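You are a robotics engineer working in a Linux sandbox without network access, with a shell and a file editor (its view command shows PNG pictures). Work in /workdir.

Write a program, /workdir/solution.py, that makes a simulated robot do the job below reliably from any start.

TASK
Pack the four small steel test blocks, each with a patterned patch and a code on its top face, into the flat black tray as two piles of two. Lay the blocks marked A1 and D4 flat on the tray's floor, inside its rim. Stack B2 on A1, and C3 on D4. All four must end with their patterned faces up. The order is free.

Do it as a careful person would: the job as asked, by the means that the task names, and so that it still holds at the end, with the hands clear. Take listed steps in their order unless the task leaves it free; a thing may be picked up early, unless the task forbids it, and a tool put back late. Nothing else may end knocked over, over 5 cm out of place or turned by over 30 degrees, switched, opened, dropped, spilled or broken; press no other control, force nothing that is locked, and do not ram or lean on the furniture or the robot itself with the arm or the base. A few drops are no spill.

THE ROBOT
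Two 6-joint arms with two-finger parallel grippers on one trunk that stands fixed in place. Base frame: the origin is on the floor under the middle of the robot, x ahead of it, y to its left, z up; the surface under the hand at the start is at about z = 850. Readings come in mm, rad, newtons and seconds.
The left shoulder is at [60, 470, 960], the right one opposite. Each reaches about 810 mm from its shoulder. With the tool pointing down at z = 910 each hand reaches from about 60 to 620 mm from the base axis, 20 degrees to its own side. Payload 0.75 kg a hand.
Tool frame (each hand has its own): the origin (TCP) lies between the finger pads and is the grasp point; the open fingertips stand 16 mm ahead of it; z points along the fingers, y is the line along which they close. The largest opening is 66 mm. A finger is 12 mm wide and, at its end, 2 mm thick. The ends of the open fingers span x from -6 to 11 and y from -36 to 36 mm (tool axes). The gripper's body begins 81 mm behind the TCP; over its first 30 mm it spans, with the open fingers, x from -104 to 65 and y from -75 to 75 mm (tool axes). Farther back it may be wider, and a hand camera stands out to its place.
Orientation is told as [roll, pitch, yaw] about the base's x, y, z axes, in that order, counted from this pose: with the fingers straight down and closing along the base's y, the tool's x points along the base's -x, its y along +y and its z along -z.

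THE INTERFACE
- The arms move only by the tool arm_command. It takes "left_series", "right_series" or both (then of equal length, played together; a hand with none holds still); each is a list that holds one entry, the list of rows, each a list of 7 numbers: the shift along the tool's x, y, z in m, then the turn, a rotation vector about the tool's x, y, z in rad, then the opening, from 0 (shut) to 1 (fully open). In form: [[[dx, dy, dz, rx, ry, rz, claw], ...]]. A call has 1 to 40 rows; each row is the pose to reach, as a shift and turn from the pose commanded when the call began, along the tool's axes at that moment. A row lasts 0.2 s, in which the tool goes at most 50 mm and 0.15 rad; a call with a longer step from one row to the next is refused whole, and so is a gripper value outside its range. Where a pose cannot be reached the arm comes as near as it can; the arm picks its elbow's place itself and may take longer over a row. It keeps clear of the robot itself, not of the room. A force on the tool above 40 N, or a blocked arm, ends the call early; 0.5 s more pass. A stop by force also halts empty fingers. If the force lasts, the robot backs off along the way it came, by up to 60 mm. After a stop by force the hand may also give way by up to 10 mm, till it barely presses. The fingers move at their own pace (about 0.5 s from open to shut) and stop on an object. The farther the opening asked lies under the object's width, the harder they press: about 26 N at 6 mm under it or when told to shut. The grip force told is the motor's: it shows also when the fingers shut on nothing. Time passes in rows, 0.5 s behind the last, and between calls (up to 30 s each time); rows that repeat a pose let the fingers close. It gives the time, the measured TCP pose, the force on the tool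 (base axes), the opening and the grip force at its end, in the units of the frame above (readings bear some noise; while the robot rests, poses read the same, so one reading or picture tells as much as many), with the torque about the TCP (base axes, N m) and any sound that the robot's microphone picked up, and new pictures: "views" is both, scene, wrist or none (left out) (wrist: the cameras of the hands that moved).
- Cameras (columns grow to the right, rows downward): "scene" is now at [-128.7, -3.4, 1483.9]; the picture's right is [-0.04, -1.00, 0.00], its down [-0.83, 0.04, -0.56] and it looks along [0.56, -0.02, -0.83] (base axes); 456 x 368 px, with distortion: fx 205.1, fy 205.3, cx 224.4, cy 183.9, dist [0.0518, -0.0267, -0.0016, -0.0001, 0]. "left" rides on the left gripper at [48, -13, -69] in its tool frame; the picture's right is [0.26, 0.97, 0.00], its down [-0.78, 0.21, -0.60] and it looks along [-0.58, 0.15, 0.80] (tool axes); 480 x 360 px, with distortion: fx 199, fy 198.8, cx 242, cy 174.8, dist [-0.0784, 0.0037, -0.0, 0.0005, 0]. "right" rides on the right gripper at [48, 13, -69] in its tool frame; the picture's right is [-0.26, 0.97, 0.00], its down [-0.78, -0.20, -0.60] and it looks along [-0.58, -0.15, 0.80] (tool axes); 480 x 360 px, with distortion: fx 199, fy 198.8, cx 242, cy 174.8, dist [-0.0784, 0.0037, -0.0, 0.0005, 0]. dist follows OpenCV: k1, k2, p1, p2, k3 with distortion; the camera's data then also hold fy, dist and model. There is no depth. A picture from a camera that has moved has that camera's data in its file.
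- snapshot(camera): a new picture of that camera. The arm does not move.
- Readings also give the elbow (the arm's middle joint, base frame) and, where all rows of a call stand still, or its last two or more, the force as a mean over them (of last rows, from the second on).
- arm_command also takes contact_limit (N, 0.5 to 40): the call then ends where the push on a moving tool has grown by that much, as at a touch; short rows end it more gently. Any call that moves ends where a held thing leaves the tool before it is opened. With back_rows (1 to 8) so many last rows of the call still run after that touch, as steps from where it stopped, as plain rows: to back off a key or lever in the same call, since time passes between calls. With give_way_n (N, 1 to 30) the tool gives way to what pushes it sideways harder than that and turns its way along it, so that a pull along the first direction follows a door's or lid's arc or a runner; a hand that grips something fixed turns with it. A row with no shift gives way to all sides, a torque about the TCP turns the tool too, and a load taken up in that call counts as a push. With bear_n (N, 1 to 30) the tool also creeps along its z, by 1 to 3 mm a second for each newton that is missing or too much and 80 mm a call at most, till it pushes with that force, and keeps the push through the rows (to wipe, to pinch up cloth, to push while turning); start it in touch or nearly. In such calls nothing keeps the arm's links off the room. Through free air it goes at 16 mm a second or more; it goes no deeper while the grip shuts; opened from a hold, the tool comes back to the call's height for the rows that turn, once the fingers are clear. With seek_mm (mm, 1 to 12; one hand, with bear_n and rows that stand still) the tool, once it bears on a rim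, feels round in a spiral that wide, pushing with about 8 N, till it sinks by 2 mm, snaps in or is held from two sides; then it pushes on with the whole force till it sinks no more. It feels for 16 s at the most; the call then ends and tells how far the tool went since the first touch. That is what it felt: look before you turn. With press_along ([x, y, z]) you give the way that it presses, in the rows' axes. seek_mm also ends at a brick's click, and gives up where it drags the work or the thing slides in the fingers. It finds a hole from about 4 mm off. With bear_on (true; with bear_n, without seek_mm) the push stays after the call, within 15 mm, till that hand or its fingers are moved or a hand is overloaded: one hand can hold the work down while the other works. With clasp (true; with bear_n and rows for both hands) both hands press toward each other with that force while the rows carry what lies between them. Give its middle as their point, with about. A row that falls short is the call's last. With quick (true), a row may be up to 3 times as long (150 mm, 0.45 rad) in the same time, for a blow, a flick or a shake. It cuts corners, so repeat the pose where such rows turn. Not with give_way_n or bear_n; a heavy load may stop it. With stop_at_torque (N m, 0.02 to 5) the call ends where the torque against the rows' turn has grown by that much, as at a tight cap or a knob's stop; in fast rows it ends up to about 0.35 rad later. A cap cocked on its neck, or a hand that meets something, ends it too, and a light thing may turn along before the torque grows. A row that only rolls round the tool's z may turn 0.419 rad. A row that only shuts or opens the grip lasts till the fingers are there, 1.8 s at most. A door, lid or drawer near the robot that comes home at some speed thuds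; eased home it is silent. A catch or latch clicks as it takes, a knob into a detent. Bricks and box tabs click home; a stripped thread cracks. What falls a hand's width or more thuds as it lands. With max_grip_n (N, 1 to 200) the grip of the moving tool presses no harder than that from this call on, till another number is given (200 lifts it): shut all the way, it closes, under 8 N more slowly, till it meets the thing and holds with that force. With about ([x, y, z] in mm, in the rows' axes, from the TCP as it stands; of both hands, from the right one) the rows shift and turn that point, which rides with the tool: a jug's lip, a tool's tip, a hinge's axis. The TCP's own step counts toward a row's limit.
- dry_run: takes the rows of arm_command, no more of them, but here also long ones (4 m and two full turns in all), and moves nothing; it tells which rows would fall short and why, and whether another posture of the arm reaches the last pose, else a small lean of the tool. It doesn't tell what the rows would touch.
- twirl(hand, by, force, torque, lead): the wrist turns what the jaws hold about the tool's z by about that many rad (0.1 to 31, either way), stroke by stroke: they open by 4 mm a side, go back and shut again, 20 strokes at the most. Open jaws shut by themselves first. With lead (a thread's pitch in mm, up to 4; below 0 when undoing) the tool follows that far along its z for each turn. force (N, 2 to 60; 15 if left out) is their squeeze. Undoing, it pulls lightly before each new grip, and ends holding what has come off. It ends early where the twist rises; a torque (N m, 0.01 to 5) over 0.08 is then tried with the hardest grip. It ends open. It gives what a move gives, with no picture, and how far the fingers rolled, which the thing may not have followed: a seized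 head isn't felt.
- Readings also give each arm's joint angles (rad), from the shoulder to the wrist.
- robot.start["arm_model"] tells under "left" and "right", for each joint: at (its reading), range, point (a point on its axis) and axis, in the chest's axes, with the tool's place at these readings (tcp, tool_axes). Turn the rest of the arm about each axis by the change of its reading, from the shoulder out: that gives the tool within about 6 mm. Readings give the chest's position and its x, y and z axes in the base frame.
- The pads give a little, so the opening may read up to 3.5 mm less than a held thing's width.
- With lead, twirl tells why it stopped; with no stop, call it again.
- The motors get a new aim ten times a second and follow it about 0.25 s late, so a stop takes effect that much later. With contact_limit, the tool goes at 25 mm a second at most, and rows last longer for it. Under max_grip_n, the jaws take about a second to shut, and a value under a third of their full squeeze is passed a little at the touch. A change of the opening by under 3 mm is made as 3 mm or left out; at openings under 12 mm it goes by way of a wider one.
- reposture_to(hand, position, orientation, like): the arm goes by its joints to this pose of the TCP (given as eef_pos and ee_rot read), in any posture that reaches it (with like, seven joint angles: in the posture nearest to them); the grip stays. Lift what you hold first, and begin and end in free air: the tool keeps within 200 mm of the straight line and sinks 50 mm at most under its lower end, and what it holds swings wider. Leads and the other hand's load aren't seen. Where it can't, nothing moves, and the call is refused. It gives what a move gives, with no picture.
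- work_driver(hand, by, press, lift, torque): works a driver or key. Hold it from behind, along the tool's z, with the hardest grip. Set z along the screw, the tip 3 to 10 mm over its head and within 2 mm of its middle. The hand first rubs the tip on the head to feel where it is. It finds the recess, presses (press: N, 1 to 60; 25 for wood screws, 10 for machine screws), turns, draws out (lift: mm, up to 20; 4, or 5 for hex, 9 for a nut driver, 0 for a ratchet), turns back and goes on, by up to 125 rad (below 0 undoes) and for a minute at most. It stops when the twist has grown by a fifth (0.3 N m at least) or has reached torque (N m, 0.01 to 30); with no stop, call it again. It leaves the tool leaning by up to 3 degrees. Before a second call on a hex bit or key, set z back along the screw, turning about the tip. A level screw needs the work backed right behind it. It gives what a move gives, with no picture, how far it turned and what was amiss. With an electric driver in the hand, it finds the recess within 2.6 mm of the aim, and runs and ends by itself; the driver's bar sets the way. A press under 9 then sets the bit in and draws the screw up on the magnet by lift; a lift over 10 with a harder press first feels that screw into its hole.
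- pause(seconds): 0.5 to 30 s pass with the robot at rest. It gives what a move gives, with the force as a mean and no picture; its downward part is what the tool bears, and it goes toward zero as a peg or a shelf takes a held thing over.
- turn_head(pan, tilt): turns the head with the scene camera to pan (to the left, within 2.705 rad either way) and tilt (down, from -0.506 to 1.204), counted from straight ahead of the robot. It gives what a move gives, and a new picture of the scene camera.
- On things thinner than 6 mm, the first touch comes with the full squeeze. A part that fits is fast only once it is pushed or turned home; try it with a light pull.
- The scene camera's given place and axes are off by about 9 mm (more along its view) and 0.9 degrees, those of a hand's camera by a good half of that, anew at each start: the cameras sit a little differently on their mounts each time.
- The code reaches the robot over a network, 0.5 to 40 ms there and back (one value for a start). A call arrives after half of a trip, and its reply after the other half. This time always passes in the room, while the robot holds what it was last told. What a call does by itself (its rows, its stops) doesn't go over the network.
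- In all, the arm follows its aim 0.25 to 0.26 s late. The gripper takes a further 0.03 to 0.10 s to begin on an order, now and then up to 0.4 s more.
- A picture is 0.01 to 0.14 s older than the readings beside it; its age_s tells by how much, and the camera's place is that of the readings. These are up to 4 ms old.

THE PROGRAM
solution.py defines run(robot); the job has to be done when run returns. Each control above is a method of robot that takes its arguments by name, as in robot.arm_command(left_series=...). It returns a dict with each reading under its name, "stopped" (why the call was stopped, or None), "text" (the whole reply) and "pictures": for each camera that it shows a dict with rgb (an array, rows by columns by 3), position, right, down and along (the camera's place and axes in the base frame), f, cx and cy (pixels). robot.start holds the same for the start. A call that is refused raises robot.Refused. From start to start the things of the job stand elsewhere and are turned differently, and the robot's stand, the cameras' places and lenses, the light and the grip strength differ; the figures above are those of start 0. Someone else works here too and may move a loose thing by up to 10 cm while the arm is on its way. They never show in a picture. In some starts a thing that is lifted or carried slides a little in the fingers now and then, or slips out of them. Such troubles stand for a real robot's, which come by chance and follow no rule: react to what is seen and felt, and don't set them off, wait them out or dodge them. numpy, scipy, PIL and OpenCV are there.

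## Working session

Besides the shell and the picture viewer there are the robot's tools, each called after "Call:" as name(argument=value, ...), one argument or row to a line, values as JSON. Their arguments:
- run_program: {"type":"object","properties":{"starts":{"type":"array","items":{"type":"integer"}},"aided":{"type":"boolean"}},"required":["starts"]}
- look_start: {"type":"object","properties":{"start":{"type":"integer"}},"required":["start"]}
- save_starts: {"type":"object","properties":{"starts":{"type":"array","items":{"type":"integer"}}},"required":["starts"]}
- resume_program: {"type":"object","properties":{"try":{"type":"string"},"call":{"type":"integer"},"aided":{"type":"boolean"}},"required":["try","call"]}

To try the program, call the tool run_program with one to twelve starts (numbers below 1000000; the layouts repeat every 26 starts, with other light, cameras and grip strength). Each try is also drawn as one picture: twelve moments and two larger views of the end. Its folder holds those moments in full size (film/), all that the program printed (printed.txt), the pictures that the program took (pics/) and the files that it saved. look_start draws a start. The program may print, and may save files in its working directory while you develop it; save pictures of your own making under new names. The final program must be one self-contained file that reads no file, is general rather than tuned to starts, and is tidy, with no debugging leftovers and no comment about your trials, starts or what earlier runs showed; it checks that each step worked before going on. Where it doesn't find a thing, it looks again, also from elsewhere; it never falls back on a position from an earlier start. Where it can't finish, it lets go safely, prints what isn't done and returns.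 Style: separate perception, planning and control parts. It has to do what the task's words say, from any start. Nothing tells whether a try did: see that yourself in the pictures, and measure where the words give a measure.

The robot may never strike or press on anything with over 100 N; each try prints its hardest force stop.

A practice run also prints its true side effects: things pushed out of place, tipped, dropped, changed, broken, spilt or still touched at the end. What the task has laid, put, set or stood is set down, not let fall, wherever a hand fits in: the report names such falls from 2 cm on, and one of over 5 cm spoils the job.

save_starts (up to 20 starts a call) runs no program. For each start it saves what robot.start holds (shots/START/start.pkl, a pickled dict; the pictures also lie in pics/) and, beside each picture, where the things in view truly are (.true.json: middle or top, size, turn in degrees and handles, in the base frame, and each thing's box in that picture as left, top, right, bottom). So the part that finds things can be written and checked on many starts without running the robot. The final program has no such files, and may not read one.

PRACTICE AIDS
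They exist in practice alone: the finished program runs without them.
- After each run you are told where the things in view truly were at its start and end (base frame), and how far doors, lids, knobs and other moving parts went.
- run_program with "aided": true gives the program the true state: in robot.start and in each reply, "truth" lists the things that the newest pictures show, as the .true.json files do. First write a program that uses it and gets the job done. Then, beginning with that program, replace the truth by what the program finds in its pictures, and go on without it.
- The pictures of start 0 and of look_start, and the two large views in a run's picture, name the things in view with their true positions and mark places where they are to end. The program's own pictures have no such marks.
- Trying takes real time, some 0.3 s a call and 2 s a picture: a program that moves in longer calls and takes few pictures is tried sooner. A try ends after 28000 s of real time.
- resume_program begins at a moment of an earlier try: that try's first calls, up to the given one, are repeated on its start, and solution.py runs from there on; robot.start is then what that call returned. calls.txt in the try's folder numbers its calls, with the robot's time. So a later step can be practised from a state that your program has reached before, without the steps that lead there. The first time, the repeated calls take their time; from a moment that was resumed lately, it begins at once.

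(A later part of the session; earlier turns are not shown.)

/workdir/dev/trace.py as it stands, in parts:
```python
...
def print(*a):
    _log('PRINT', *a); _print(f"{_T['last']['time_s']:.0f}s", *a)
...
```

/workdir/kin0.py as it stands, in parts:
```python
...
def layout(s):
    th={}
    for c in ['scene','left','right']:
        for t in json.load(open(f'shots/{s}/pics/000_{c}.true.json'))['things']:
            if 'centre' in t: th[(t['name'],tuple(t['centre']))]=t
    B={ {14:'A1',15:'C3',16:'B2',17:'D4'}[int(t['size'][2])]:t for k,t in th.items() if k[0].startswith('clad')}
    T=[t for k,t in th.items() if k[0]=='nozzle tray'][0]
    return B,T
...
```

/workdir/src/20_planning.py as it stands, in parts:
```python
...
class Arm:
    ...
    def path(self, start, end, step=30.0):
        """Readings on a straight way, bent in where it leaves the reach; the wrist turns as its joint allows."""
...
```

```bash
cd /workdir; cat src/30_control.py
```

```text
# ----------------------------------------------------------------------------------- control

SAFE_HEIGHT = TABLE_Z + 85.0
HELD_WIDTH = (35.0, 44.0)
MOST_STEPS = 30


class Trouble(Exception):
    """A step did not work; the job goes on after a new look."""


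class Unfinished(Exception):
    """The job cannot be finished."""


class Hand(Arm):
    """Moves one arm against the friction of its joints, and looks through its camera."""

    def __init__(self, robot, side):
        super().__init__(side)
        self.robot = robot
        self.opening = FULL_OPENING
        self.loaded = False
        self.parked = False
        self.trim = np.zeros((2, 6))
        self.read(robot.start)
        self.aim = self.resting_aim(0.6)
        self.mount = self.reading.inv() @ camera_pose(robot.start["pictures"][side])
        self.calibrated = False

    def read(self, reply):
        axes = Rotation.from_euler("xyz", reply[f"{self.side}_ee_rot"]).as_matrix() @ FINGERS_DOWN
        self.reading = Pose(axes, np.array(reply[f"{self.side}_eef_pos"], float))
        self.width = reply[f"{self.side}_width"]

    @property
    def pose(self):
        return self.as_true(self.reading)

    def view(self, picture):
        if not self.calibrated and self.width > FULL_OPENING - 2:
            mount = calibrate_mount(picture, self.mount, self.width)
            self.mount, self.calibrated = mount or self.mount, mount is not None
        view = View(picture, self.pose @ self.mount)
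        view.cover_fingers(self.pose, self.width)
        return view

    def look(self):
        return self.view(self.send([self.aim], views="wrist")["pictures"][self.side])

    def level_on(self, seen, height):
        """Corrects the hand's pose by a thing that truly lies level at this height; gives that correction."""
        tilt, before = turn_between(seen.R[:, 2], UP), self.pose
        facing = turn(UP * self.bearing(before.p))
        self.tilt_error = facing.T @ tilt @ facing @ self.tilt_error
        self.height_error += height - (before.p + tilt @ (seen.p - before.p))[2]
        return self.pose @ before.inv()

    def friction(self, reading):
        """How far each joint's aim must lead its angle to turn it backward (first row) and forward."""
        reach, lever = apart(self.wrist(reading), (0, 0)), apart(reading.p, self.shoulder)
        band = np.array([[-3, -4 - 0.062 * reach, -14, -4, -7, -6], [3, 12 - 0.012 * reach, 7, 4, 5, 6]])
        sag = self.loaded * np.array([[0, 0.024, 0.012, 0, 0, 0], [0, 0.018, 0.008, 0, 0, 0]]) * lever
        return (band - sag) / 1000 + self.trim

    def resting_aim(self, share=1.0):
        return self.reading_at(self.joints(self.reading) + share * self.friction(self.reading).mean(0))

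    def send(self, aims, **options):
        steps = []
        for start, end in zip([self.aim] + aims, aims):
            step = start.step_to(end)
            count = int(max(np.linalg.norm(step[:3]) / 45, np.linalg.norm(step[3:]) / 0.12)) + 1
            steps += [start.nudged(step * k / count) for k in range(1, count + 1)]
        self.parked = False
        for first in range(0, len(steps), 18):
            part = steps[first:first + 18]
            rows = [np.r_[local.p / 1000, turn_vector(local.R), self.opening / FULL_OPENING].tolist()
                    for local in (self.aim.inv() @ aim for aim in part)]
            reply = self.robot.arm_command(**{f"{self.side}_series": [rows]}, **options)
            self.read(reply)
            self.aim = self.reading if reply["stopped"] else part[-1]
            if self.loaded and self.width < HELD_WIDTH[0]:
                self.loaded = False
                raise Trouble(f"a block slipped from the {self.side} hand")
            if reply["stopped"]:
                raise Trouble(reply["stopped"])
        return reply

    def move(self, tool, step=30.0, touching=False):
        """Goes straight to a pose, with aims that lead the joints by their friction, and learns that friction."""
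        joints = self.joints(self.reading)
        lead, band = self.joints(self.aim) - joints, self.friction(self.reading)
        beyond = np.array([np.minimum(lead - band[0], 0), np.maximum(lead - band[1], 0)]) * (not touching)
        aims, run = [], np.zeros(6)
        for reading in self.path(self.reading, self.as_read(tool), step):
            change = self.joints(reading) - joints
            joints = joints + change
            run = change + run * (run * change > 0)
            lead = np.clip(lead + 12 * change, *(self.friction(reading) + beyond))
            aims.append(self.reading_at(joints + lead))
        self.send(aims)
        if not touching:
            error = self.joints(self.aim) - self.joints(self.reading) - self.friction(self.reading)
            self.trim += 0.4 * np.clip(error, -0.015, 0.015) * np.array([run < -0.02, run > 0.02])

    def reach(self, tool, tolerance):
        """Moves till the readings tell that the tool is there."""
        for _ in range(3):
            self.move(tool, 20.0)
            error = self.pose.step_to(tool)
            if np.linalg.norm(error[:3]) < tolerance and np.linalg.norm(error[3:]) < 0.03:
                break

    def touch_down(self, tool, deepest):
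        """Sinks in small steps toward a pose till something bears the tool; False if it gets too deep freely."""
        for height in np.arange(self.pose.p[2] - 3, deepest - 6, -3.0):
            self.move(Pose(tool.R, np.r_[tool.p[:2], height]), touching=True)
            if self.pose.p[2] > height + 3.5:
                return True
        return False

    def set_opening(self, opening):
        self.opening = opening
        self.send([self.aim])

    def shut_on_block(self):
        self.set_opening(0.0)
        self.loaded = HELD_WIDTH[0] < self.width < HELD_WIDTH[1]
        return self.loaded

    def let_go(self, opening):
        """Stops pressing, then opens."""
        self.send([self.resting_aim()])
        self.loaded = False
        self.set_opening(opening)

    def withdraw(self):
        """Takes the empty hand up to where it can travel."""
        if self.pose.p[2] < SAFE_HEIGHT - 10:
            if self.opening == 0 and self.width > HELD_WIDTH[0]:
                self.let_go(min(FULL_OPENING, self.width + 10))
            self.move(self.backed(self.pose, 35.0), 15.0)
            self.opening = FULL_OPENING
            self.move(self.backed(self.pose, max(0.0, SAFE_HEIGHT - self.pose.p[2]) / -self.pose.R[2, 2]))
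        self.opening = FULL_OPENING

    def park(self):
        if not self.parked:
            self.withdraw()
            self.move(self.parking(), 40.0)
            self.parked = True


class Job:
    """Finds the things, takes the blocks to their goals one by one and checks each step by sight."""

    def __init__(self, robot):
        self.robot = robot
        self.hands = [Hand(robot, side) for side in SHOULDERS]
        self.scene = Scene(self.hands)

    def make_way(self, hand):
        for other in self.hands:
            if other is not hand:
                other.park()
        hand.withdraw()

    def nearer_hand(self, spot):
        return min(self.hands, key=lambda hand: apart(hand.shoulder, spot))

    def sight_tray(self, view, spot):
        known = self.scene.tray
        if known is not None and apart(known.p, spot) > 260:
            return None
        return (known is not None and refit_tray(view, known)) or find_tray(view, spot, 300)

    def observe(self, hand, spot, view=None, tilted=False):
        """Enters what a hand's camera shows round a spot; gives the codes of the blocks that it shows."""
        scene, view = self.scene, view or hand.look()
        tray = self.sight_tray(view, spot)
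        if tray:
            scene.move_tray(Pose.flat(*tray.pose.p[:2], TABLE_Z, tray.pose.yaw))
        span = float(np.clip(1.2 * (view.pose.p[2] - TABLE_Z), 130, 280))
        fits = find_blocks(view, spot, span, tilted)
        codes = [fit.code or scene.code_at(fit.pose) for fit in fits]
        resting = [scene.lies_on_table(code, fit.pose) for code, fit in zip(codes, fits)]
        nears = [np.linalg.norm(fit.pose.p - view.pose.p) < 250 for fit in fits]
        level = [(fit.pose, TABLE_Z + face_height(code))
                 for code, fit, rests, near in zip(codes, fits, resting, nears) if rests and near]
        level += [(tray.pose, TABLE_Z)] if tray else []
        fix = hand.level_on(*min(level, key=lambda thing: apart(thing[0].p, spot))) if level else Pose.flat()
        eye = fix(view.pose.p)
        if tray:
            scene.move_tray(brought_to(TABLE_Z, fix @ tray.pose, eye))
        for code, fit, rests, near in zip(codes, fits, resting, nears):
            pose = fix @ fit.pose
            if rests:
                pose = brought_to(TABLE_Z + face_height(code), pose, eye)
            elif tray:
                pose = scene.tray @ facing_like(scene.tray, tray.pose).inv() @ fit.pose
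            if fit.code or near or code is None:
                scene.note(code, pose, near and bool(tray))
        return set(codes)

    def look_at(self, spot, distance, tilted=False):
        hand = self.nearer_hand(spot)
        self.make_way(hand)
        hand.move(hand.vantage(spot, distance), 40.0)
        return self.observe(hand, spot, tilted=tilted)

    def missing(self):
        return [code for code in (*BASES, *STACKED_ON) if code not in self.scene.blocks] + ["the tray"] * (
            self.scene.tray is None)

    def search(self):
        """Looks where missing things were last seen, then all over the table, till all are found."""
        scene = self.scene
        spots = [scene.last_seen[name] + shift for name in self.missing() if name in scene.last_seen
                 for shift in ([0, 0, 0], [-70, 0, 0], [70, 0, 0])]
        spots = [(spot, 150.0) for spot in spots] + [(spot, 190.0) for spot in search_order(spots)]
        spots += [(spot + [-55, -100, 0], 140.0) for spot in search_order([])]
        for spot, distance in spots:
            tilted = any(code in scene.last_seen for code in self.missing())
            for pose in list(scene.unread):
                if self.missing() and any(pose is other for other in scene.unread):
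                    self.look_at(pose.p, 90.0, tilted)
                    scene.unread = [other for other in scene.unread if apart(other.p, pose.p) > 28]
            if not self.missing():
                return
            self.look_at(spot, distance, tilted)
        if self.missing():
            raise Unfinished("not found: " + ", ".join(self.missing()))

    def close_in(self, code, plan):
        """Brings the open hand to just above its pose on a block, correcting by sight."""
        scene, hand, planned = self.scene, plan.arm, self.scene.blocks[code]
        self.make_way(hand)
        for distance in (90.0, 30.0, 30.0, 30.0):
            block = scene.blocks[code]
            hand.move(hand.backed(plan.tool(block), distance), 40.0 if distance > 30 else 20.0)
            if code not in self.observe(hand, block.p, tilted=block.tilt > 0.06):
                scene.forget(code)
                raise Trouble(f"{code} is not where it was seen")
            block = scene.blocks[code]
            change = planned.step_to(block)
            if np.linalg.norm(change[:3]) > 28 or np.linalg.norm(change[3:]) > 0.3 or plan.effort(block, 6) == np.inf:
                raise Trouble(f"{code} lies otherwise than planned for")
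            error = hand.pose.inv() @ plan.tool(block)
            if distance == 30 and np.hypot(*error.p[:2]) < 7 and np.linalg.norm(turn_vector(error.R)) < 0.1:
                return
        raise Trouble(f"the hand does not come to rest over {code}")

    def take(self, code, grip):
        scene, hand = self.scene, grip.arm
        self.close_in(code, grip)
        tool = grip.tool(scene.blocks[code])
        opening = widest_opening(tool, scene.boxes([code]))
        if code in scene.packed or not opening:
            raise Trouble(f"{code} is not to be taken as planned")
        if opening < FULL_OPENING:
            hand.set_opening(opening)
        hand.reach(tool.shifted(-10 * tool.R[:, 2]), 3.0)
        hand.reach(tool, 2.0)
        scene.forget(code)
        if not hand.shut_on_block():
            raise Trouble(f"the grip on {code} failed")

    def carry(self, code, grip, place):
        """Takes the held block to above a place, clear of all that lies on the way."""
        hand = grip.arm
        block = hand.pose @ grip.held
        way = [reading.p for reading in hand.path(hand.reading, hand.as_read(grip.tool(place)))]
        height = carry_height(np.array([block.p, place.p] + way), self.scene.boxes()) + face_height(code)
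        if block.p[2] < height - 8:
            hand.move(grip.tool(Pose.flat(*block.p[:2], height, block.yaw)), 15.0)
        hand.move(grip.tool(Pose.flat(*place.p[:2], height, place.yaw)))

    def look_past_load(self, code, grip):
        """A view with the held block masked; the grip is corrected by where that block is seen."""
        hand = grip.arm
        view = hand.look()
        grip.held = fit_held_block(view, hand.pose, grip.held) or grip.held
        view.cover((hand.pose @ grip.held)(block_corners(code)))
        return view

    def sight_goal(self, code, grip, view):
        """Places the tray and its contents anew, by the lower block if there is one; False if they do not show."""
        scene, hand = self.scene, grip.arm
        base = STACKED_ON.get(code)
        fit = base and refit_block(view, scene.blocks[base])
        if fit:
            known = scene.blocks[base]
            seen = hand.level_on(fit.pose, known.p[2]) @ fit.pose
            scene.move_tray(seen.levelled() @ known.levelled().inv() @ scene.tray)
            return True
        fit = self.sight_tray(view, hand.pose.p)
        if fit:
            seen = hand.level_on(fit.pose, TABLE_Z) @ fit.pose
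            scene.move_tray(Pose.flat(*seen.p[:2], TABLE_Z, seen.yaw))
        return bool(fit) and not base

    def line_up(self, code, grip, move):
        """Carries a block to beside its place, from where the camera sees that; gives the place, or None."""
        scene, hand, place = self.scene, grip.arm, move.place
        for _ in range(4):
            aside = viewing_shift(scene, code, grip, place, move.final)
            self.carry(code, grip, place.shifted(aside))
            view = self.look_past_load(code, grip)
            if not move.final:
                if is_bare(view, place):
                    return place
                scene.cluttered.append(Box.of_block(code, place))
                return None
            sighted = self.sight_goal(code, grip, view)
            goals = [goal for goal, _ in scene.free_goals(code)]
            place = min(goals, key=lambda goal: np.linalg.norm(goal.step_to(place) * [1, 1, 1, 200, 200, 200]), default=None)
            if place is None or grip.effort(place, 8) == np.inf:
                return None
            if sighted and apart((hand.pose @ grip.held).p, place.p + aside) < 14:
                return place
        return None

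    def set_down(self, code, grip, place, doubt):
        """Lowers the held block till it is borne and lets go; `doubt` is how far the height may be off."""
        hand, tool = grip.arm, grip.tool(place)
        hand.reach(tool.shifted(UP * max(20.0, doubt + 10)), 3.0)
        hand.move(tool.shifted(UP * doubt), 10.0)
        if not hand.touch_down(tool, tool.p[2] - doubt - 3) or hand.pose.p[2] > tool.p[2] + doubt + 1:
            raise Trouble(f"{code} was not borne at the expected height")
        self.scene.blocks[code] = place
        hand.let_go(min(60.0, widest_opening(tool, self.scene.boxes([code, STACKED_ON.get(code)])) or OPENINGS[-1]))

    def deliver(self, code, move):
        """Puts the held block at its goal or, where that cannot be seen or reached, on a free spot."""
        scene, hand = self.scene, move.grip.arm
        grip = replace(move.grip)
        for attempt in range(5):
            try:
                place = self.line_up(code, grip, move)
                if place is not None:
                    return self.set_down(code, grip, place, 5.0 if move.final else 10.0)
            except Trouble as trouble:
                scene.last_seen[code] = hand.pose.p * [1, 1, 0] + UP * TABLE_Z
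                if not hand.loaded:
                    raise
                print(trouble)
            move = plan_move(scene, code, hand.pose, [grip], final=attempt == 0 and not move.final) or move
        raise Unfinished(f"no place found for {code}")

    def check_place(self, hand, code):
        """Draws the hand back and looks how the block has come to lie."""
        spot, tool = self.scene.blocks[code].p, hand.pose
        hand.move(hand.backed(tool, 35.0), 15.0)
        hand.opening = FULL_OPENING
        hand.move(hand.backed(tool, 110.0))
        if code not in self.observe(hand, spot):
            self.scene.forget(code)

    def slide(self, code, slide):
        scene, hand = self.scene, slide.arm
        self.close_in(code, slide)
        block = scene.blocks[code]
        tool = slide.tool(block)
        hand.set_opening(0.0)
        hand.reach(tool.shifted(UP * 15), 3.0)
        hand.move(tool.shifted(UP * 5), 10.0)
        scene.forget(code)
        if not hand.touch_down(tool, tool.p[2] - 8):
            raise Trouble(f"{code} is not under the fingers")
        pressed = hand.pose.shifted(-UP * 14)
        hand.move(pressed, 10.0, touching=True)
        hand.move(pressed.shifted(slide.shift), 10.0, touching=True)
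        hand.move(hand.pose.shifted(UP * 20), 15.0, touching=True)
        scene.last_seen[code] = block.p + slide.shift

    def advance(self):
        """Moves the block that is easiest to move; the lower ones come first."""
        scene = self.scene
        codes = ([code for code in BASES if code not in scene.packed]
                 or [code for code in STACKED_ON if code not in scene.packed])
        moves = {code: plan_move(scene, code, scene.blocks[code], grips_at(scene, code, scene.blocks[code]))
                 for code in codes}
        move = cheapest(moves.values())
        if move:
            code = next(code for code in codes if moves[code] is move)
            self.take(code, move.grip)
            self.deliver(code, move)
            return self.check_place(move.grip.arm, code)
        for code in codes:
            slide = plan_slide(scene, code)
            if slide:
                return self.slide(code, slide)
        raise Unfinished("no way found to take " + " or ".join(codes))

    def confirm(self):
        """A last look at both piles."""
        seen = self.look_at(self.scene.tray.p + UP * 30, 110.0)
        for code in STACKED_ON:
            if code not in seen and code not in self.look_at(self.scene.blocks[code].p, 90.0):
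                self.scene.forget(code)
        return not self.undone()

    def undone(self):
        return [code for code in (*BASES, *STACKED_ON) if code not in self.scene.packed]

    def pack(self):
        for hand in self.hands:
            self.observe(hand, hand.pose.p + [100, 0, 0], hand.view(self.robot.start["pictures"][hand.side]))
        for _ in range(MOST_STEPS):
            try:
                self.search()
                if self.undone():
                    self.advance()
                elif self.confirm():
                    return
            except Trouble as trouble:
                print(trouble)
        raise Unfinished("too many steps failed")

    def clear_hands(self):
        """Sets down what is still held, and parks the hands."""
        for hand, _ in product(self.hands, range(3)):
            try:
                if hand.loaded:
                    hand.touch_down(hand.pose, TABLE_Z + 5)
                    hand.let_go(OPENINGS[1])
                hand.park()
            except Trouble as trouble:
                print(trouble)


def run(robot):
    job = Job(robot)
    try:
        job.pack()
        print("Done: B2 lies on A1 and C3 on D4, in the tray.")
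    except (Unfinished, robot.Refused) as reason:
        print(f"Not done: {', '.join(job.undone())} not seen packed ({reason}).")
    finally:
        job.clear_hands()
```

```bash
cd /workdir; cat dev/trace.py; cat dev/lk.py; cat dev/ed.py; cat tr.sh; ls runs; ls dev; cat dev/t16.py
```

```text
# ---- development tracing (not part of the final program)
import pickle, time, traceback, functools
np.set_printoptions(precision=1, suppress=True, linewidth=200)
_T = dict(lines=[], moves=[], looks=[], last=None, truth={}, pic=0)
def _log(*a):
    _T['lines'].append(f"{_T['last']['time_s'] if _T['last'] else 0:6.1f} " + ' '.join(str(x) for x in a))
_print = print
def print(*a):
    _log('PRINT', *a); _print(f"{_T['last']['time_s']:.0f}s", *a)
def _truth(r):
    t = r.get('truth') or []
    if isinstance(t, dict): t = t['things']
    for x in t:
        if 'centre' in x and x['name'].startswith('clad'): _T['truth'][{14:'A1',15:'C3',16:'B2',17:'D4'}[int(x['size'][2])]] = x
        elif 'centre' in x and 'tray' in x['name']: _T['truth']['tray'] = x
def _tr(k):
    x = _T['truth'].get(k); return x and (x['centre'], x['yaw'], x['tilt'])
def _ps(p): return None if p is None else f"{p.p} y{np.degrees(p.yaw):.1f} t{np.degrees(p.tilt):.1f}"
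_read = Hand.read
def _r(self, reply):
    _T['last'] = reply; _truth(reply); _read(self, reply)
Hand.read = _r
_move = Hand.move
def _m(self, tool, step=30.0, touching=False):
    before = self.reading; trim = self.trim.copy()
    try: _move(self, tool, step, touching)
    finally:
        e = tool.step_to(self.pose); F = np.array(_T['last'][self.side + '_force'])
        _T['moves'].append((self.side, self.loaded, touching, trim, *[(x.R, x.p) for x in (before, self.as_read(tool), self.aim, self.reading)]))
        _log('   move', self.side[0], 'L' * self.loaded, tool.p, 'err', e[:3], np.degrees(e[3:]), f'span {self.span(self.reading):.0f} F {np.linalg.norm(F):.0f} Fz {F[2]:.0f}')
Hand.move = _m
_send = Hand.send
def _s(self, aims, **k):
    b = self.reading; r = _send(self, aims, **k)
    if k and np.linalg.norm(b.p - self.reading.p) > 2: _log('      crept', self.reading.p - b.p)
    return r
Hand.send = _s
_view = Hand.view
def _v(self, picture):
    v = _view(self, picture); _T['pic'] += 1
    _T['looks'].append(dict(n=_T['pic'], side=self.side, picture=picture, reading=(self.reading.R, self.reading.p), pose=(self.pose.R, self.pose.p), mount=(self.mount.R, self.mount.p), width=self.width, truth=dict(_T['truth']), t=_T['last']['time_s']))
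    _log('  look', _T['pic'], self.side[0], self.pose.p, '' if self.calibrated else 'UNCALIBRATED')
    return v
Hand.view = _v
_lev = Hand.level_on
def _l(self, seen, height):
    h = self.height_error; f = _lev(self, seen, height)
    _log('    level by', np.degrees(turn_vector(f.R))[:2], f'{self.height_error - h:.1f}', 'now', np.degrees(turn_vector(self.tilt_error)), f'{self.height_error:.1f}')
    _T['looks'][-1]['level'] = (self.tilt_error.copy(), self.height_error, height)
    return f
Hand.level_on = _l
def _wrap(owner, name, before=None, after=None):
    g = globals(); f = g[name] if owner is None else getattr(owner, name)
    def w(*a, **k):
        if before: before(*a, **k)
        r = f(*a, **k)
        if after: after(r, *a, **k)
        return r
    g.__setitem__(name, w) if owner is None else setattr(owner, name, w)
def _fs(f): return f and f"{f.code} {_ps(f.pose)} view {f.in_view.mean():.2f} agr {f.agreement:.2f}"
def _keep(key, p): _T['looks'][-1][key] = (p.R, p.p)
_wrap(None, 'find_blocks', after=lambda r, *a: [_log('    block', _fs(f), _tr(f.code) or '') for f in r])
_wrap(None, 'refit_block', before=lambda v, k: _keep('base', k), after=lambda r, *a: _log('    base', _fs(r)))
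_wrap(None, 'fit_held_block', before=lambda v, t, h: _keep('held', h), after=lambda r, v, t, h: _log('    held', r and (h.step_to(r)[:3], np.degrees(h.step_to(r)[3:]))))
_wrap(None, 'is_bare', after=lambda r, *a: _log('    bare', r))
_wrap(Job, 'sight_tray', before=lambda s, *a: s.scene.tray and _keep('tray', s.scene.tray), after=lambda r, *a: r and _log('    tray', _fs(r), _tr('tray') or ''))
_wrap(Job, 'take', before=lambda s, c, g: _log('TAKE', c, g.arm.side, f'lean {np.degrees(g.held.tilt):.0f}', _ps(s.scene.blocks[c])), after=lambda r, s, c, g: _log('  taken', g.arm.pose.p, g.arm.width, _T['last'][g.arm.side + '_grasp_force'], _tr(c)))
_wrap(Job, 'line_up', before=lambda s, c, g, m: _log('LINEUP', c, 'final' if m.final else 'relay', _ps(m.place)))
_wrap(Job, 'set_down', before=lambda s, c, g, p, d: _log('SET', c, _ps(p), 'tool', g.tool(p).p))
_wrap(Job, 'slide', before=lambda s, c, p: _log('SLIDE', c, p.arm.side, f'lean {np.degrees(p.lean):.0f}', p.shift, _ps(s.scene.blocks[c])))
def _placed(r, s, hand, c):
    sc = s.scene; p = sc.blocks.get(c); ref = sc.blocks.get(STACKED_ON.get(c)) or sc.tray
    g = p and min((x for x, _ in sc.goals(c)), key=lambda g: np.linalg.norm(g.step_to(p) * [1, 1, 1, 200, 200, 200]), default=None)
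    _log('PLACED', c, c in sc.packed, 'off', g and _ps(g.inv() @ p), _tr(c))
_wrap(Job, 'check_place', after=_placed)
_run = run
def run(robot):
    t0 = time.process_time()
    try: _run(robot)
    except Exception: _log(traceback.format_exc()); _print(traceback.format_exc()[-600:])
    _log('END cpu', round(time.process_time() - t0), 'looks', _T['pic'])
    open('trace.txt', 'w').write('\n'.join(_T['lines']) + '\n')
    pickle.dump({k: _T[k] for k in ('moves', 'looks')}, open('trace.pkl', 'wb'))
"""python3 dev/lk.py RUNDIR n n ... : montage of looks with refitted outlines"""
import sys,pickle;sys.path.insert(0,'/workdir')
for f in('00_head','10_perception','20_planning'): exec(open(f'/workdir/src/{f}.py').read())
np.set_printoptions(precision=1,suppress=True,linewidth=170)
_C={}
def looks(d):
    if d not in _C: _C[d]=pickle.load(open(f'/workdir/runs/{d}/trace.pkl','rb'))['looks']
    return _C[d]
def view_of(L):
    tool=Pose(*L['pose']);v=View(L['picture'],tool@Pose(*L['mount']));v.cover_fingers(tool,L['width']);return v,tool
def draw(im,v,f,sil):
    O=sil(v,f.pose)
    for u,m,iv in zip(v.pixels(f.pose(O.middle)),f.matched,f.in_view):
        if np.abs(u).max()<2000: cv2.circle(im,tuple(np.round(u).astype(int)),1,(0,255,0) if m else (0,0,255) if iv else (255,128,0),-1)
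def render(d,n):
    L=looks(d)[n-1];v,tool=view_of(L);im=L['picture']['rgb'][...,::-1].copy()
    if 'held' in L:
        h=fit_held_block(v,tool,Pose(*L['held']))
        f=fit_outline(v,block_silhouette,tool@(h or Pose(*L['held'])),lambda p:np.zeros(1),(2,));draw(im,v,f,block_silhouette);v.cover(f.pose(block_corners(None)))
    else:
        for f in find_blocks(v,tool.p+tool.R[:,2]*(tool.p[2]-865)/-tool.R[2,2],float(np.clip(1.2*(v.pose.p[2]-TABLE_Z),130,280))): draw(im,v,f,block_silhouette)
    if 'base' in L:
        k=Pose(*L['base']);f=refit_block(v,k) or fit_outline(v,block_silhouette,k,resting_prior(v,k,.03,5),(5,3,2));draw(im,v,f,block_silhouette)
    if 'tray' in L:
        k=Pose(*L['tray']);f=refit_tray(v,k) or fit_outline(v,tray_silhouette,k,resting_prior(v,k,.03,5),(10,6,4,2,2),6.);draw(im,v,f,tray_silhouette)
    im[v.free==0,0]=np.minimum(im[v.free==0,0].astype(int)+35,255)
    cv2.putText(im,f'{d} #{n}',(4,352),0,0.5,(0,255,255));return im
if __name__=='__main__':
    ims=[]
    for a in sys.argv[1:]:
        if '_' in a: d=a
        else: ims.append(render(d,int(a)))
    c=2 if len(ims) in(2,4) else min(3,len(ims))
    while len(ims)%c: ims.append(ims[0]*0)
    cv2.imwrite('/workdir/view/a.png',np.vstack([np.hstack(ims[i:i+c]) for i in range(0,len(ims),c)]))
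def ed(path,*pairs):
    s=open('/workdir/'+path).read()
    for a,b in zip(pairs[::2],pairs[1::2]):
        assert s.count(a)==1,(s.count(a),a)
        s=s.replace(a,b)
    open('/workdir/'+path,'w').write(s)
def between(path,a,b,new):
    s=open('/workdir/'+path).read();i=s.index(a);j=s.index(b,i) if b else len(s)
    open('/workdir/'+path,'w').write(s[:i]+new+s[j:])
P,N,C,H='src/10_perception.py','src/20_planning.py','src/30_control.py','src/00_head.py'
#!/bin/bash
# tr.sh run t0 t1 [grep -v pattern]
awk -v a=$2 -v b=$3 '$1>=a && $1<=b' /workdir/runs/$1/trace.txt | grep -vE "${4:-^$}" | sed -E 's/ +/ /g; s/\[ /[/g; s/ \]/]/g; s/\. / /g; s/None //' | cut -c1-130
003_start0
004_start18
004_start2
004_start20
004_start3
004_start4
004_start9
005_start13
005_start6
006_start3
007_start3
008_start0
008_start18
008_start4
008_start9
base.py
cam.py
e1.py
e2.py
e3.py
ed.py
fing.pkl
fr.npy
kin.py
lags.pkl
lk.py
mounts.pkl
obs.pkl
obs2.pkl
p1.py
plot.py
t1.py
t10.py
t11.py
t12.py
t13.py
t14.py
t15.py
t16.py
t2.py
t3.py
t4.py
t5.py
t6.py
t7.py
t8.py
t9.py
trace.py
import sys,pickle,glob,time;sys.path.insert(0,'dev');sys.path.insert(0,'.')
exec(open('src/00_head.py').read());exec(open('src/20_planning.py').read())
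from kin0 import layout
def lean(g): return round(np.degrees(g.held.tilt))
for s in range(26):
    B,T=layout(s);sc=Scene([Arm('left'),Arm('right')],Pose.flat(*T['centre'][:2],TABLE_Z,np.radians(T['yaw'])));t0=time.time();o=''
    for k,b in B.items(): sc.blocks[k]=on_table(k,*b['centre'][:2],np.radians(b['yaw'])+np.pi)
    for step in range(14):
        todo=[c for c in BASES if c not in sc.packed] or [c for c in STACKED_ON if c not in sc.packed]
        if not todo: break
        P={c:plan_move(sc,c,sc.blocks[c],grips_at(sc,c,sc.blocks[c])) for c in todo};P={c:m for c,m in P.items() if m}
        if P:
            c=min(P,key=lambda c:P[c].cost);m=P[c];sp=m.grip.arm.joints(m.grip.tool(m.place))[5];sp0=m.grip.arm.joints(m.grip.tool(sc.blocks[c]))[5]
            o+=f" {c}{m.grip.arm.side[0].upper()}{lean(m.grip)}"+('*' if abs(sp)>1.7 or abs(sp0)>1.7 else '')+(('' if abs((sc.tray.inv()@m.place).R[0,0])<.5 else '=') if m.final else f'>({m.place.p[0]:.0f},{m.place.p[1]:.0f})')
            sc.blocks[c]=m.place
            if m.final: assert sc.lies_packed(c,m.place);sc.packed.add(c)
        else:
            for c in todo:
                sl=plan_slide(sc,c)
                if sl: o+=f' {c}slide{sl.arm.side[0]}{np.degrees(sl.lean):.0f}/{np.linalg.norm(sl.shift):.0f}';sc.blocks[c]=sc.blocks[c].shifted(sl.shift);break
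            else: o+=' STUCK';break
    print(s,o,f'{time.time()-t0:.0f}s')
```

```bash
cd /workdir; ls runs/008_start18; wc -l runs/008_start*/trace.txt; cat runs/008_start18/printed.txt | head -60
```

```text
calls.txt
film
film.png
pics
printed.txt
solution.py
trace.pkl
trace.txt
   231 runs/008_start0/trace.txt
  1027 runs/008_start18/trace.txt
   938 runs/008_start4/trace.txt
   504 runs/008_start9/trace.txt
  2700 total
139s A1 is not to be taken as planned
280s D4 is not to be taken as planned
294s C3 is not where it was seen
834s Not done: C3 not seen packed (too many steps failed).
```

```bash
cd /workdir; python3 dev/t16.py; python3 - <<E
import sys;sys.path.insert(0,'.')
from kin0 import layout
for s in range(26):
    B,T=layout(s)
    print(s,'T',[round(x) for x in T['centre'][:2]],round(T['yaw']),' '.join(f"{k}({b['centre'][0]:.0f},{b['centre'][1]:.0f},{b['yaw']:.0f})" for k,b in sorted(B.items())))
E
```

```text
0  D4R0 A1R25 C3R10 B2slider35/110 B2R5 3s
1  D4R0 A1R20 C3R0 B2slider40/120 B2R5 3s
2  D4R0 A1R25 C3R45* B2slider30/100 B2R15 2s
3  D4R0 A1R5 C3R5 B2R20 1s
4  D4R0 A1L0>(305,70) A1R15 B2L35*>(305,70) B2R15 C3slider30/110 C3R0 12s
5  D4R0 A1L25 C3R20 B2L40 1s
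6  D4R0 A1R15 C3R5 B2R30 1s
7  D4R0 A1L25 C3R5 B2L25 1s
8  D4R0 A1R25 C3R0 B2R35* 1s
9  D4R0 A1R15 B2L35 C3R40* 1s
10  D4R0 A1L20* C3R20* B2R30* 1s
11  D4R0 A1R30* B2L40 C3slider15/60 C3R0 3s
12  D4R0 A1R25* C3R10 B2slider30/120 B2R0 2s
13  D4R0 A1L25 C3R35* B2R40* 1s
14  D4R0 A1L0>(305,70) A1R15 C3R15 B2L15*>(305,35) B2R10 12s
15  D4R0 A1L10>(305,0) A1R10 C3R0 B2R45* 8s
16  D4R0 A1R15 C3R0 B2R25* 1s
17  D4R10 A1R40 C3R10 B2slider40/140 B2R15 11s
18  A1L10 D4R30* B2L15 C3slider40/120 C3R30 2s
19  D4R0 A1R25* B2R35* C3slider45/70 C3R25* 2s
20  D4R0 A1L25* B2L35 C3slider30/110 C3R5 3s
21  D4R0 A1R40* C3R35 B2R35 10s
22  D4R0 A1L15>(305,35) A1R10 B2slider45/120 B2R30 C3slider15/50 C3R0 7s
23  D4R0 A1L10>(305,0) A1R10 C3R25 B2L25>(340,-35) B2R10 12s
24  D4R0 A1R15 C3R5 B2R45* 1s
25  D4R0 A1L30 C3R25 B2L45 2s
0 T [316, -120] -83 A1(318,114,-131) B2(613,-93,-16) C3(514,-117,-13) D4(457,-339,-8)
1 T [372, -262] -6 A1(396,10,120) B2(677,-164,151) C3(612,-441,-106) D4(303,-429,51)
2 T [419, -108] 20 A1(389,79,-96) B2(585,-84,-16) C3(687,-152,9) D4(479,-289,115)
3 T [329, -165] 3 A1(298,-11,-115) B2(487,-39,75) C3(565,-312,25) D4(474,-197,-49)
4 T [388, -74] -74 A1(411,206,-128) B2(528,13,106) C3(637,-170,127) D4(328,-312,-99)
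5 T [336, -104] 151 A1(356,130,-174) B2(526,40,12) C3(588,-134,25) D4(350,-382,111)
6 T [339, -132] 77 A1(283,81,-133) B2(593,-91,23) C3(562,-330,-177) D4(464,-173,-74)
7 T [361, -70] -172 A1(429,199,-97) B2(473,86,68) C3(566,-341,-128) D4(416,-398,-139)
8 T [350, -178] 75 A1(401,56,93) B2(609,-145,163) C3(560,-420,-88) D4(403,-400,131)
9 T [397, -97] 17 A1(303,43,-146) B2(525,40,-70) C3(694,-225,177) D4(318,-240,-84)
10 T [318, -115] 55 A1(367,102,47) B2(559,-45,65) C3(614,-207,41) D4(361,-413,-75)
11 T [381, -153] -153 A1(390,56,9) B2(529,85,93) C3(592,-188,102) D4(451,-368,-46)
12 T [410, -118] 42 A1(406,63,67) B2(583,-88,118) C3(590,-286,-162) D4(320,-318,75)
13 T [334, -117] 65 A1(357,78,146) B2(563,-30,-170) C3(663,-163,31) D4(315,-314,174)
14 T [390, -96] -30 A1(390,189,58) B2(499,63,-41) C3(616,-264,27) D4(368,-297,36)
15 T [461, -149] 56 A1(468,143,4) B2(618,-161,-26) C3(575,-414,-65) D4(447,-330,-31)
16 T [380, -112] 43 A1(287,74,-77) B2(597,-111,37) C3(573,-311,132) D4(473,-410,170)
17 T [448, -79] 133 A1(427,96,-150) B2(612,-52,-15) C3(571,-316,-4) D4(427,-242,-142)
18 T [413, 10] 8 A1(383,142,140) B2(490,150,171) C3(593,-37,-80) D4(328,-135,132)
19 T [404, -188] 31 A1(419,39,-168) B2(594,-59,-152) C3(723,-214,-139) D4(462,-343,-152)
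20 T [408, -60] 37 A1(419,217,-107) B2(555,40,-71) C3(623,-136,-32) D4(465,-245,33)
21 T [403, -220] 168 A1(391,143,-124) B2(472,35,-96) C3(660,-175,46) D4(427,-412,118)
22 T [362, -124] 171 A1(451,37,-61) B2(658,-91,153) C3(627,-290,-69) D4(456,-294,-81)
23 T [498, -197] -82 A1(403,68,-4) B2(560,73,161) C3(658,-305,151) D4(358,-265,142)
24 T [414, -116] -105 A1(306,57,-119) B2(662,-94,17) C3(538,-239,13) D4(402,-332,-145)
25 T [339, -118] 12 A1(303,102,-47) B2(537,99,-148) C3(566,-111,74) D4(306,-297,-26)
```

```bash
cd /workdir; grep -n "SLIDE" runs/008_start18/trace.txt runs/008_start0/trace.txt runs/008_start4/trace.txt; ./tr.sh 008_start18 0 75 "level by|tray None" | head -120
```

```text
runs/008_start18/trace.txt:234: 199.4 SLIDE C3 right lean 40 [-101.9  -80.7   -0. ] [596.8 -45.1 863.5] y98.6 t0.0
runs/008_start18/trace.txt:260: 226.9 SLIDE C3 right lean 30 [-85.6 -69.1  -0. ] [566.4 -61.1 863.5] y100.0 t0.0
runs/008_start18/trace.txt:328: 300.3 SLIDE C3 right lean 25 [-69.9 -56.6  -0. ] [551.4 -72.  863.5] y99.3 t0.0
runs/008_start18/trace.txt:355: 325.9 SLIDE C3 right lean 25 [-62.  -50.5  -0. ] [548.2 -72.7 863.5] y98.3 t0.0
runs/008_start0/trace.txt:126:  91.6 SLIDE B2 right lean 35 [-91.1 -61.7  -0. ] [614.9 -94.1 864.5] y160.8 t0.0
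 0.0 look 1 l [301.7 186.2 1113.7] 
 0.0 block [376.2 134.7 853.6] y-41.2 t2.2 view 1.00 agr 1.00 
 0.0 block [483 141.3 856.5] y-10.0 t0.5 view 1.00 agr 0.96 
 0.0 look 2 r [280.2 -73.4 1079.5] 
 0.0 block [365.7 146.7 860.3] y-41.3 t4.0 view 1.00 agr 1.00 
 0.0 block D4 [308.6 -134 854.1] y-48.7 t2.3 view 1.00 agr 1.00 ([328.0, -135.0, 858.0], 132.0, 0)
 0.0 block [578.9 -35.9 834.7] y99.3 t2.0 view 1.00 agr 0.83 
 5.4 move r [300 -470 1060.] err [-1.3 2.5 -1.3] [0.7 0.5 0.2] span 384 F 5 Fz 4
 7.3 move l [488.5 144.2 954.] err [0.5 0.9 -2.1] [-0.1 0.3 0.1] span 574 F 25 Fz -6
 8.0 look 3 l [490.2 144.5 951.] 
 8.0 block B2 [490.3 148.8 862.4] y-9.5 t1.6 view 1.00 agr 1.00 ([490.0, 150.0, 858.0], 171.0, 0)
 10.1 move l [382.1 137.6 954.] err [0.2 0.1 -2.3] [0.1 0 0.5] span 499 F 19 Fz 2
 10.8 look 4 l [381.2 138.3 951.3] 
 10.8 block A1 [380.1 141.4 862.8] y-40.1 t1.6 view 1.00 agr 1.00 ([383.0, 142.0, 857.0], 140.0, 0)
 10.8 block [589.8 -37.7 862.7] y99.9 t2.4 view 1.00 agr 0.77 
 14.2 move l [300 470 1060.] err [-2.4 -0.9 0.3] [-0.4 -0.4 -0.4] span 379 F 9 Fz -8
 16.8 move r [466.7 -140.7 1039.2] err [0.3 -1.4 1.2] [-0.1 0.1 0.] span 579 F 23 Fz -10
 17.5 look 5 r [467.8 -141.4 1040.] 
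 17.5 block C3 [595.1 -40.6 864.1] y99.8 t0.7 view 1.00 agr 1.00 ([593.0, -37.0, 857.0], -80.0, 0)
 17.5 block A1 [385.4 137.8 865.3] y-40.7 t0.3 view 1.00 agr 0.69 ([383.0, 142.0, 857.0], 140.0, 0)
 17.5 TAKE A1 left lean 10 [385.7 143.2 862.5] y-40.7 t0.0
 22.0 move r [300 -470 1060.] err [-0.5 -0.7 -0.4] [0.5 -0.4 0.1] span 384 F 12 Fz 4
 24.4 move l [374.9 152.5 958.8] err [1.6 -2.1 5.6] [-0.5 -0.6 0.5] span 455 F 14 Fz -1
 25.1 crept [0.9 -2.2 -0.6]
 25.1 look 6 l [377.4 148.2 963.8] 
 25.1 block A1 [382.1 143.8 861.6] y-40.0 t0.2 view 1.00 agr 1.00 ([383.0, 142.0, 857.0], 140.0, 0)
 25.1 block [490.5 152 862.8] y-8.7 t0.9 view 0.56 agr 1.00 
 27.4 move l [379 146.1 899.7] err [-1.9 -0.2 -1.6] [-0.1 0.3 0.4] span 437 F 6 Fz 6
 28.1 look 7 l [377.1 145.8 897.7] 
 28.1 block A1 [383.9 142.9 863.6] y-39.7 t0.1 view 1.00 agr 1.00 ([383.0, 142.0, 857.0], 140.0, 0)
 29.6 move l [383.5 143.2 880.] err [-0.4 -1.9 1.2] [-0.1 -0.2 -0.4] span 438 F 13 Fz 2
 30.3 move l [384.9 142.1 870.1] err [-0.4 0.2 0.3] [0.2 0.1 0.3] span 437 F 13 Fz 12
 31.7 taken [385.3 143 870.6] 39.7 25.4 ([384.0, 143.0, 857.0], 140.0, 0)
 31.7 LINEUP A1 final [374.1 3.7 865.5] y-81.8 t0.0
 32.9 move l L [385.3 143 902.1] err [1.4 -0.6 2.] [0.1 -0.1 0.] span 447 F 12 Fz -12
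 35.0 move l L [364.5 14.6 902.1] err [0.4 -0.8 2.6] [0 -0.4 -0.3] span 533 F 21 Fz -4
 35.7 look 8 l [364.7 13.1 904.5] 
 35.7 held (array([-0.1, 0.2, -1.]), array([-0.3, 0.6, 0.2]))
 35.7 SET A1 [372.6 4.5 865.5] y-81.2 t0.0 tool [372.6 3.2 872.1]
 36.6 move l L [372.6 3.2 892.1] err [-0.2 -0.1 1.] [-0 -0.2 0.] span 544 F 24 Fz -3
 37.5 move l L [372.6 3.2 877.1] err [0.1 0.3 -0.4] [0.1 -0.2 0.] span 541 F 5 Fz 3
 38.3 move l L [372.6 3.2 873.7] err [0.3 0.2 0.2] [-0 -0.3 0.] span 540 F 4 Fz 4
 39.0 move l L [372.6 3.2 870.7] err [0.4 -1.1 2.5] [-0.1 -0.1 0.] span 541 F 18 Fz 0
 39.7 move l L [372.6 3.2 867.7] err [1.7 -2.3 5.1] [-0.7 -0.5 -0.2] span 540 F 6 Fz 6
 42.5 move l [374.9 6.3 910.8] err [-0.5 -0 -3.5] [0.3 0.2 0.1] span 544 F 7 Fz -7
 43.6 move l [372 21.2 984.2] err [-0.7 2.1 0.3] [0.4 -0.1 0.] span 555 F 8 Fz -8
 44.3 look 9 l [371.3 23.7 985.1] 
 44.3 block A1 [372.6 1.4 866.3] y-82.0 t1.3 view 1.00 agr 1.00 ([374.0, 1.0, 861.0], 98.0, 0)
 44.3 block [593.4 -38.8 859.6] y99.7 t0.8 view 0.71 agr 0.82 
 44.3 PLACED A1 True off [3 0.8 0.2] y-0.3 t2.1 ([374.0, 1.0, 861.0], 98.0, 0)
 44.3 TAKE D4 right lean 30 [324.7 -139.6 865.5] y-48.7 t0.0
 49.1 move l [300 470 1060.] err [0.3 -0.9 1.2] [-0.6 -0.7 -0.5] span 389 F 7 Fz -7
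 54.6 move r [356.2 -175.5 948.9] err [-0.9 -0.8 -0.1] [-0.1 0.2 0.1] span 456 F 13 Fz -2
 55.3 look 10 r [356 -175.1 948.7] 
 55.3 block D4 [335.3 -128 873.4] y-51.3 t1.9 view 1.00 agr 0.94 ([328.0, -135.0, 858.0], 132.0, 0)
 57.1 move r [344.9 -143.9 897.] err [0.4 -0.9 -1.9] [-0.1 -0.2 0.1] span 440 F 7 Fz 5
 57.8 look 11 r [344.4 -145.6 894.1] 
 57.8 block D4 [333.7 -131.6 866.9] y-52.1 t0.6 view 1.00 agr 0.85 ([328.0, -135.0, 858.0], 132.0, 0)
 59.4 move r [338.2 -137.8 879.7] err [-0.6 -0.7 -0.8] [-0.2 0.1 0.3] span 433 F 6 Fz 5
 60.1 move r [335.1 -133.9 871.] err [-1.2 0.7 -0.1] [-0 0.2 -0.2] span 430 F 6 Fz 5
 61.5 taken [334.1 -133 870.4] 39.7 24.9 ([328.0, -135.0, 859.0], 132.0, 0)
 61.5 LINEUP D4 final [452.5 13.6 868.5] y-81.8 t0.0
 62.7 move r L [334.1 -133 906.6] err [0 -0.2 0.5] [-0.1 -0.6 0.3] span 437 F 13 Fz -13
 64.4 move r L [447.9 -10.6 906.6] err [-1.6 0.1 2.7] [0 -0.1 0.2] span 550 F 24 Fz -6
 65.1 look 12 r [447.2 -9.9 909.6] 
 65.1 held (array([-127.4, -0 , 138.7]), array([1 , 20.5, -0.8]))
 67.6 move r L [448.4 -19.2 895.] err [1.1 1.4 -2.4] [0.1 -0.6 -0.2] span 513 F 3 Fz 2
 69.5 move r L [471.8 -208.5 895.] err [-0.7 0.3 -1.2] [-0.2 0.3 0.1] span 450 F 20 Fz -10
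 70.2 look 13 r [470.3 -209.4 893.4] 
 70.2 held (array([-20.5, 1.2, 45.6]), array([-0.9, -14.4, 0.3]))
 73.2 move r L [467.9 -200.3 967.7] err [1.1 1.5 2.4] [0.6 -0.2 -0.1] span 480 F 12 Fz -12
 74.1 move r L [476.3 -242.1 967.7] err [-0.2 -1.6 -1.5] [-0.4 0.2 0.] span 475 F 19 Fz -5
 74.9 look 14 r [475.9 -244.1 966.2] 
 74.9 held (array([-1 , -0.4, 1.4]), array([1.2, 2.7, -0.7]))
```

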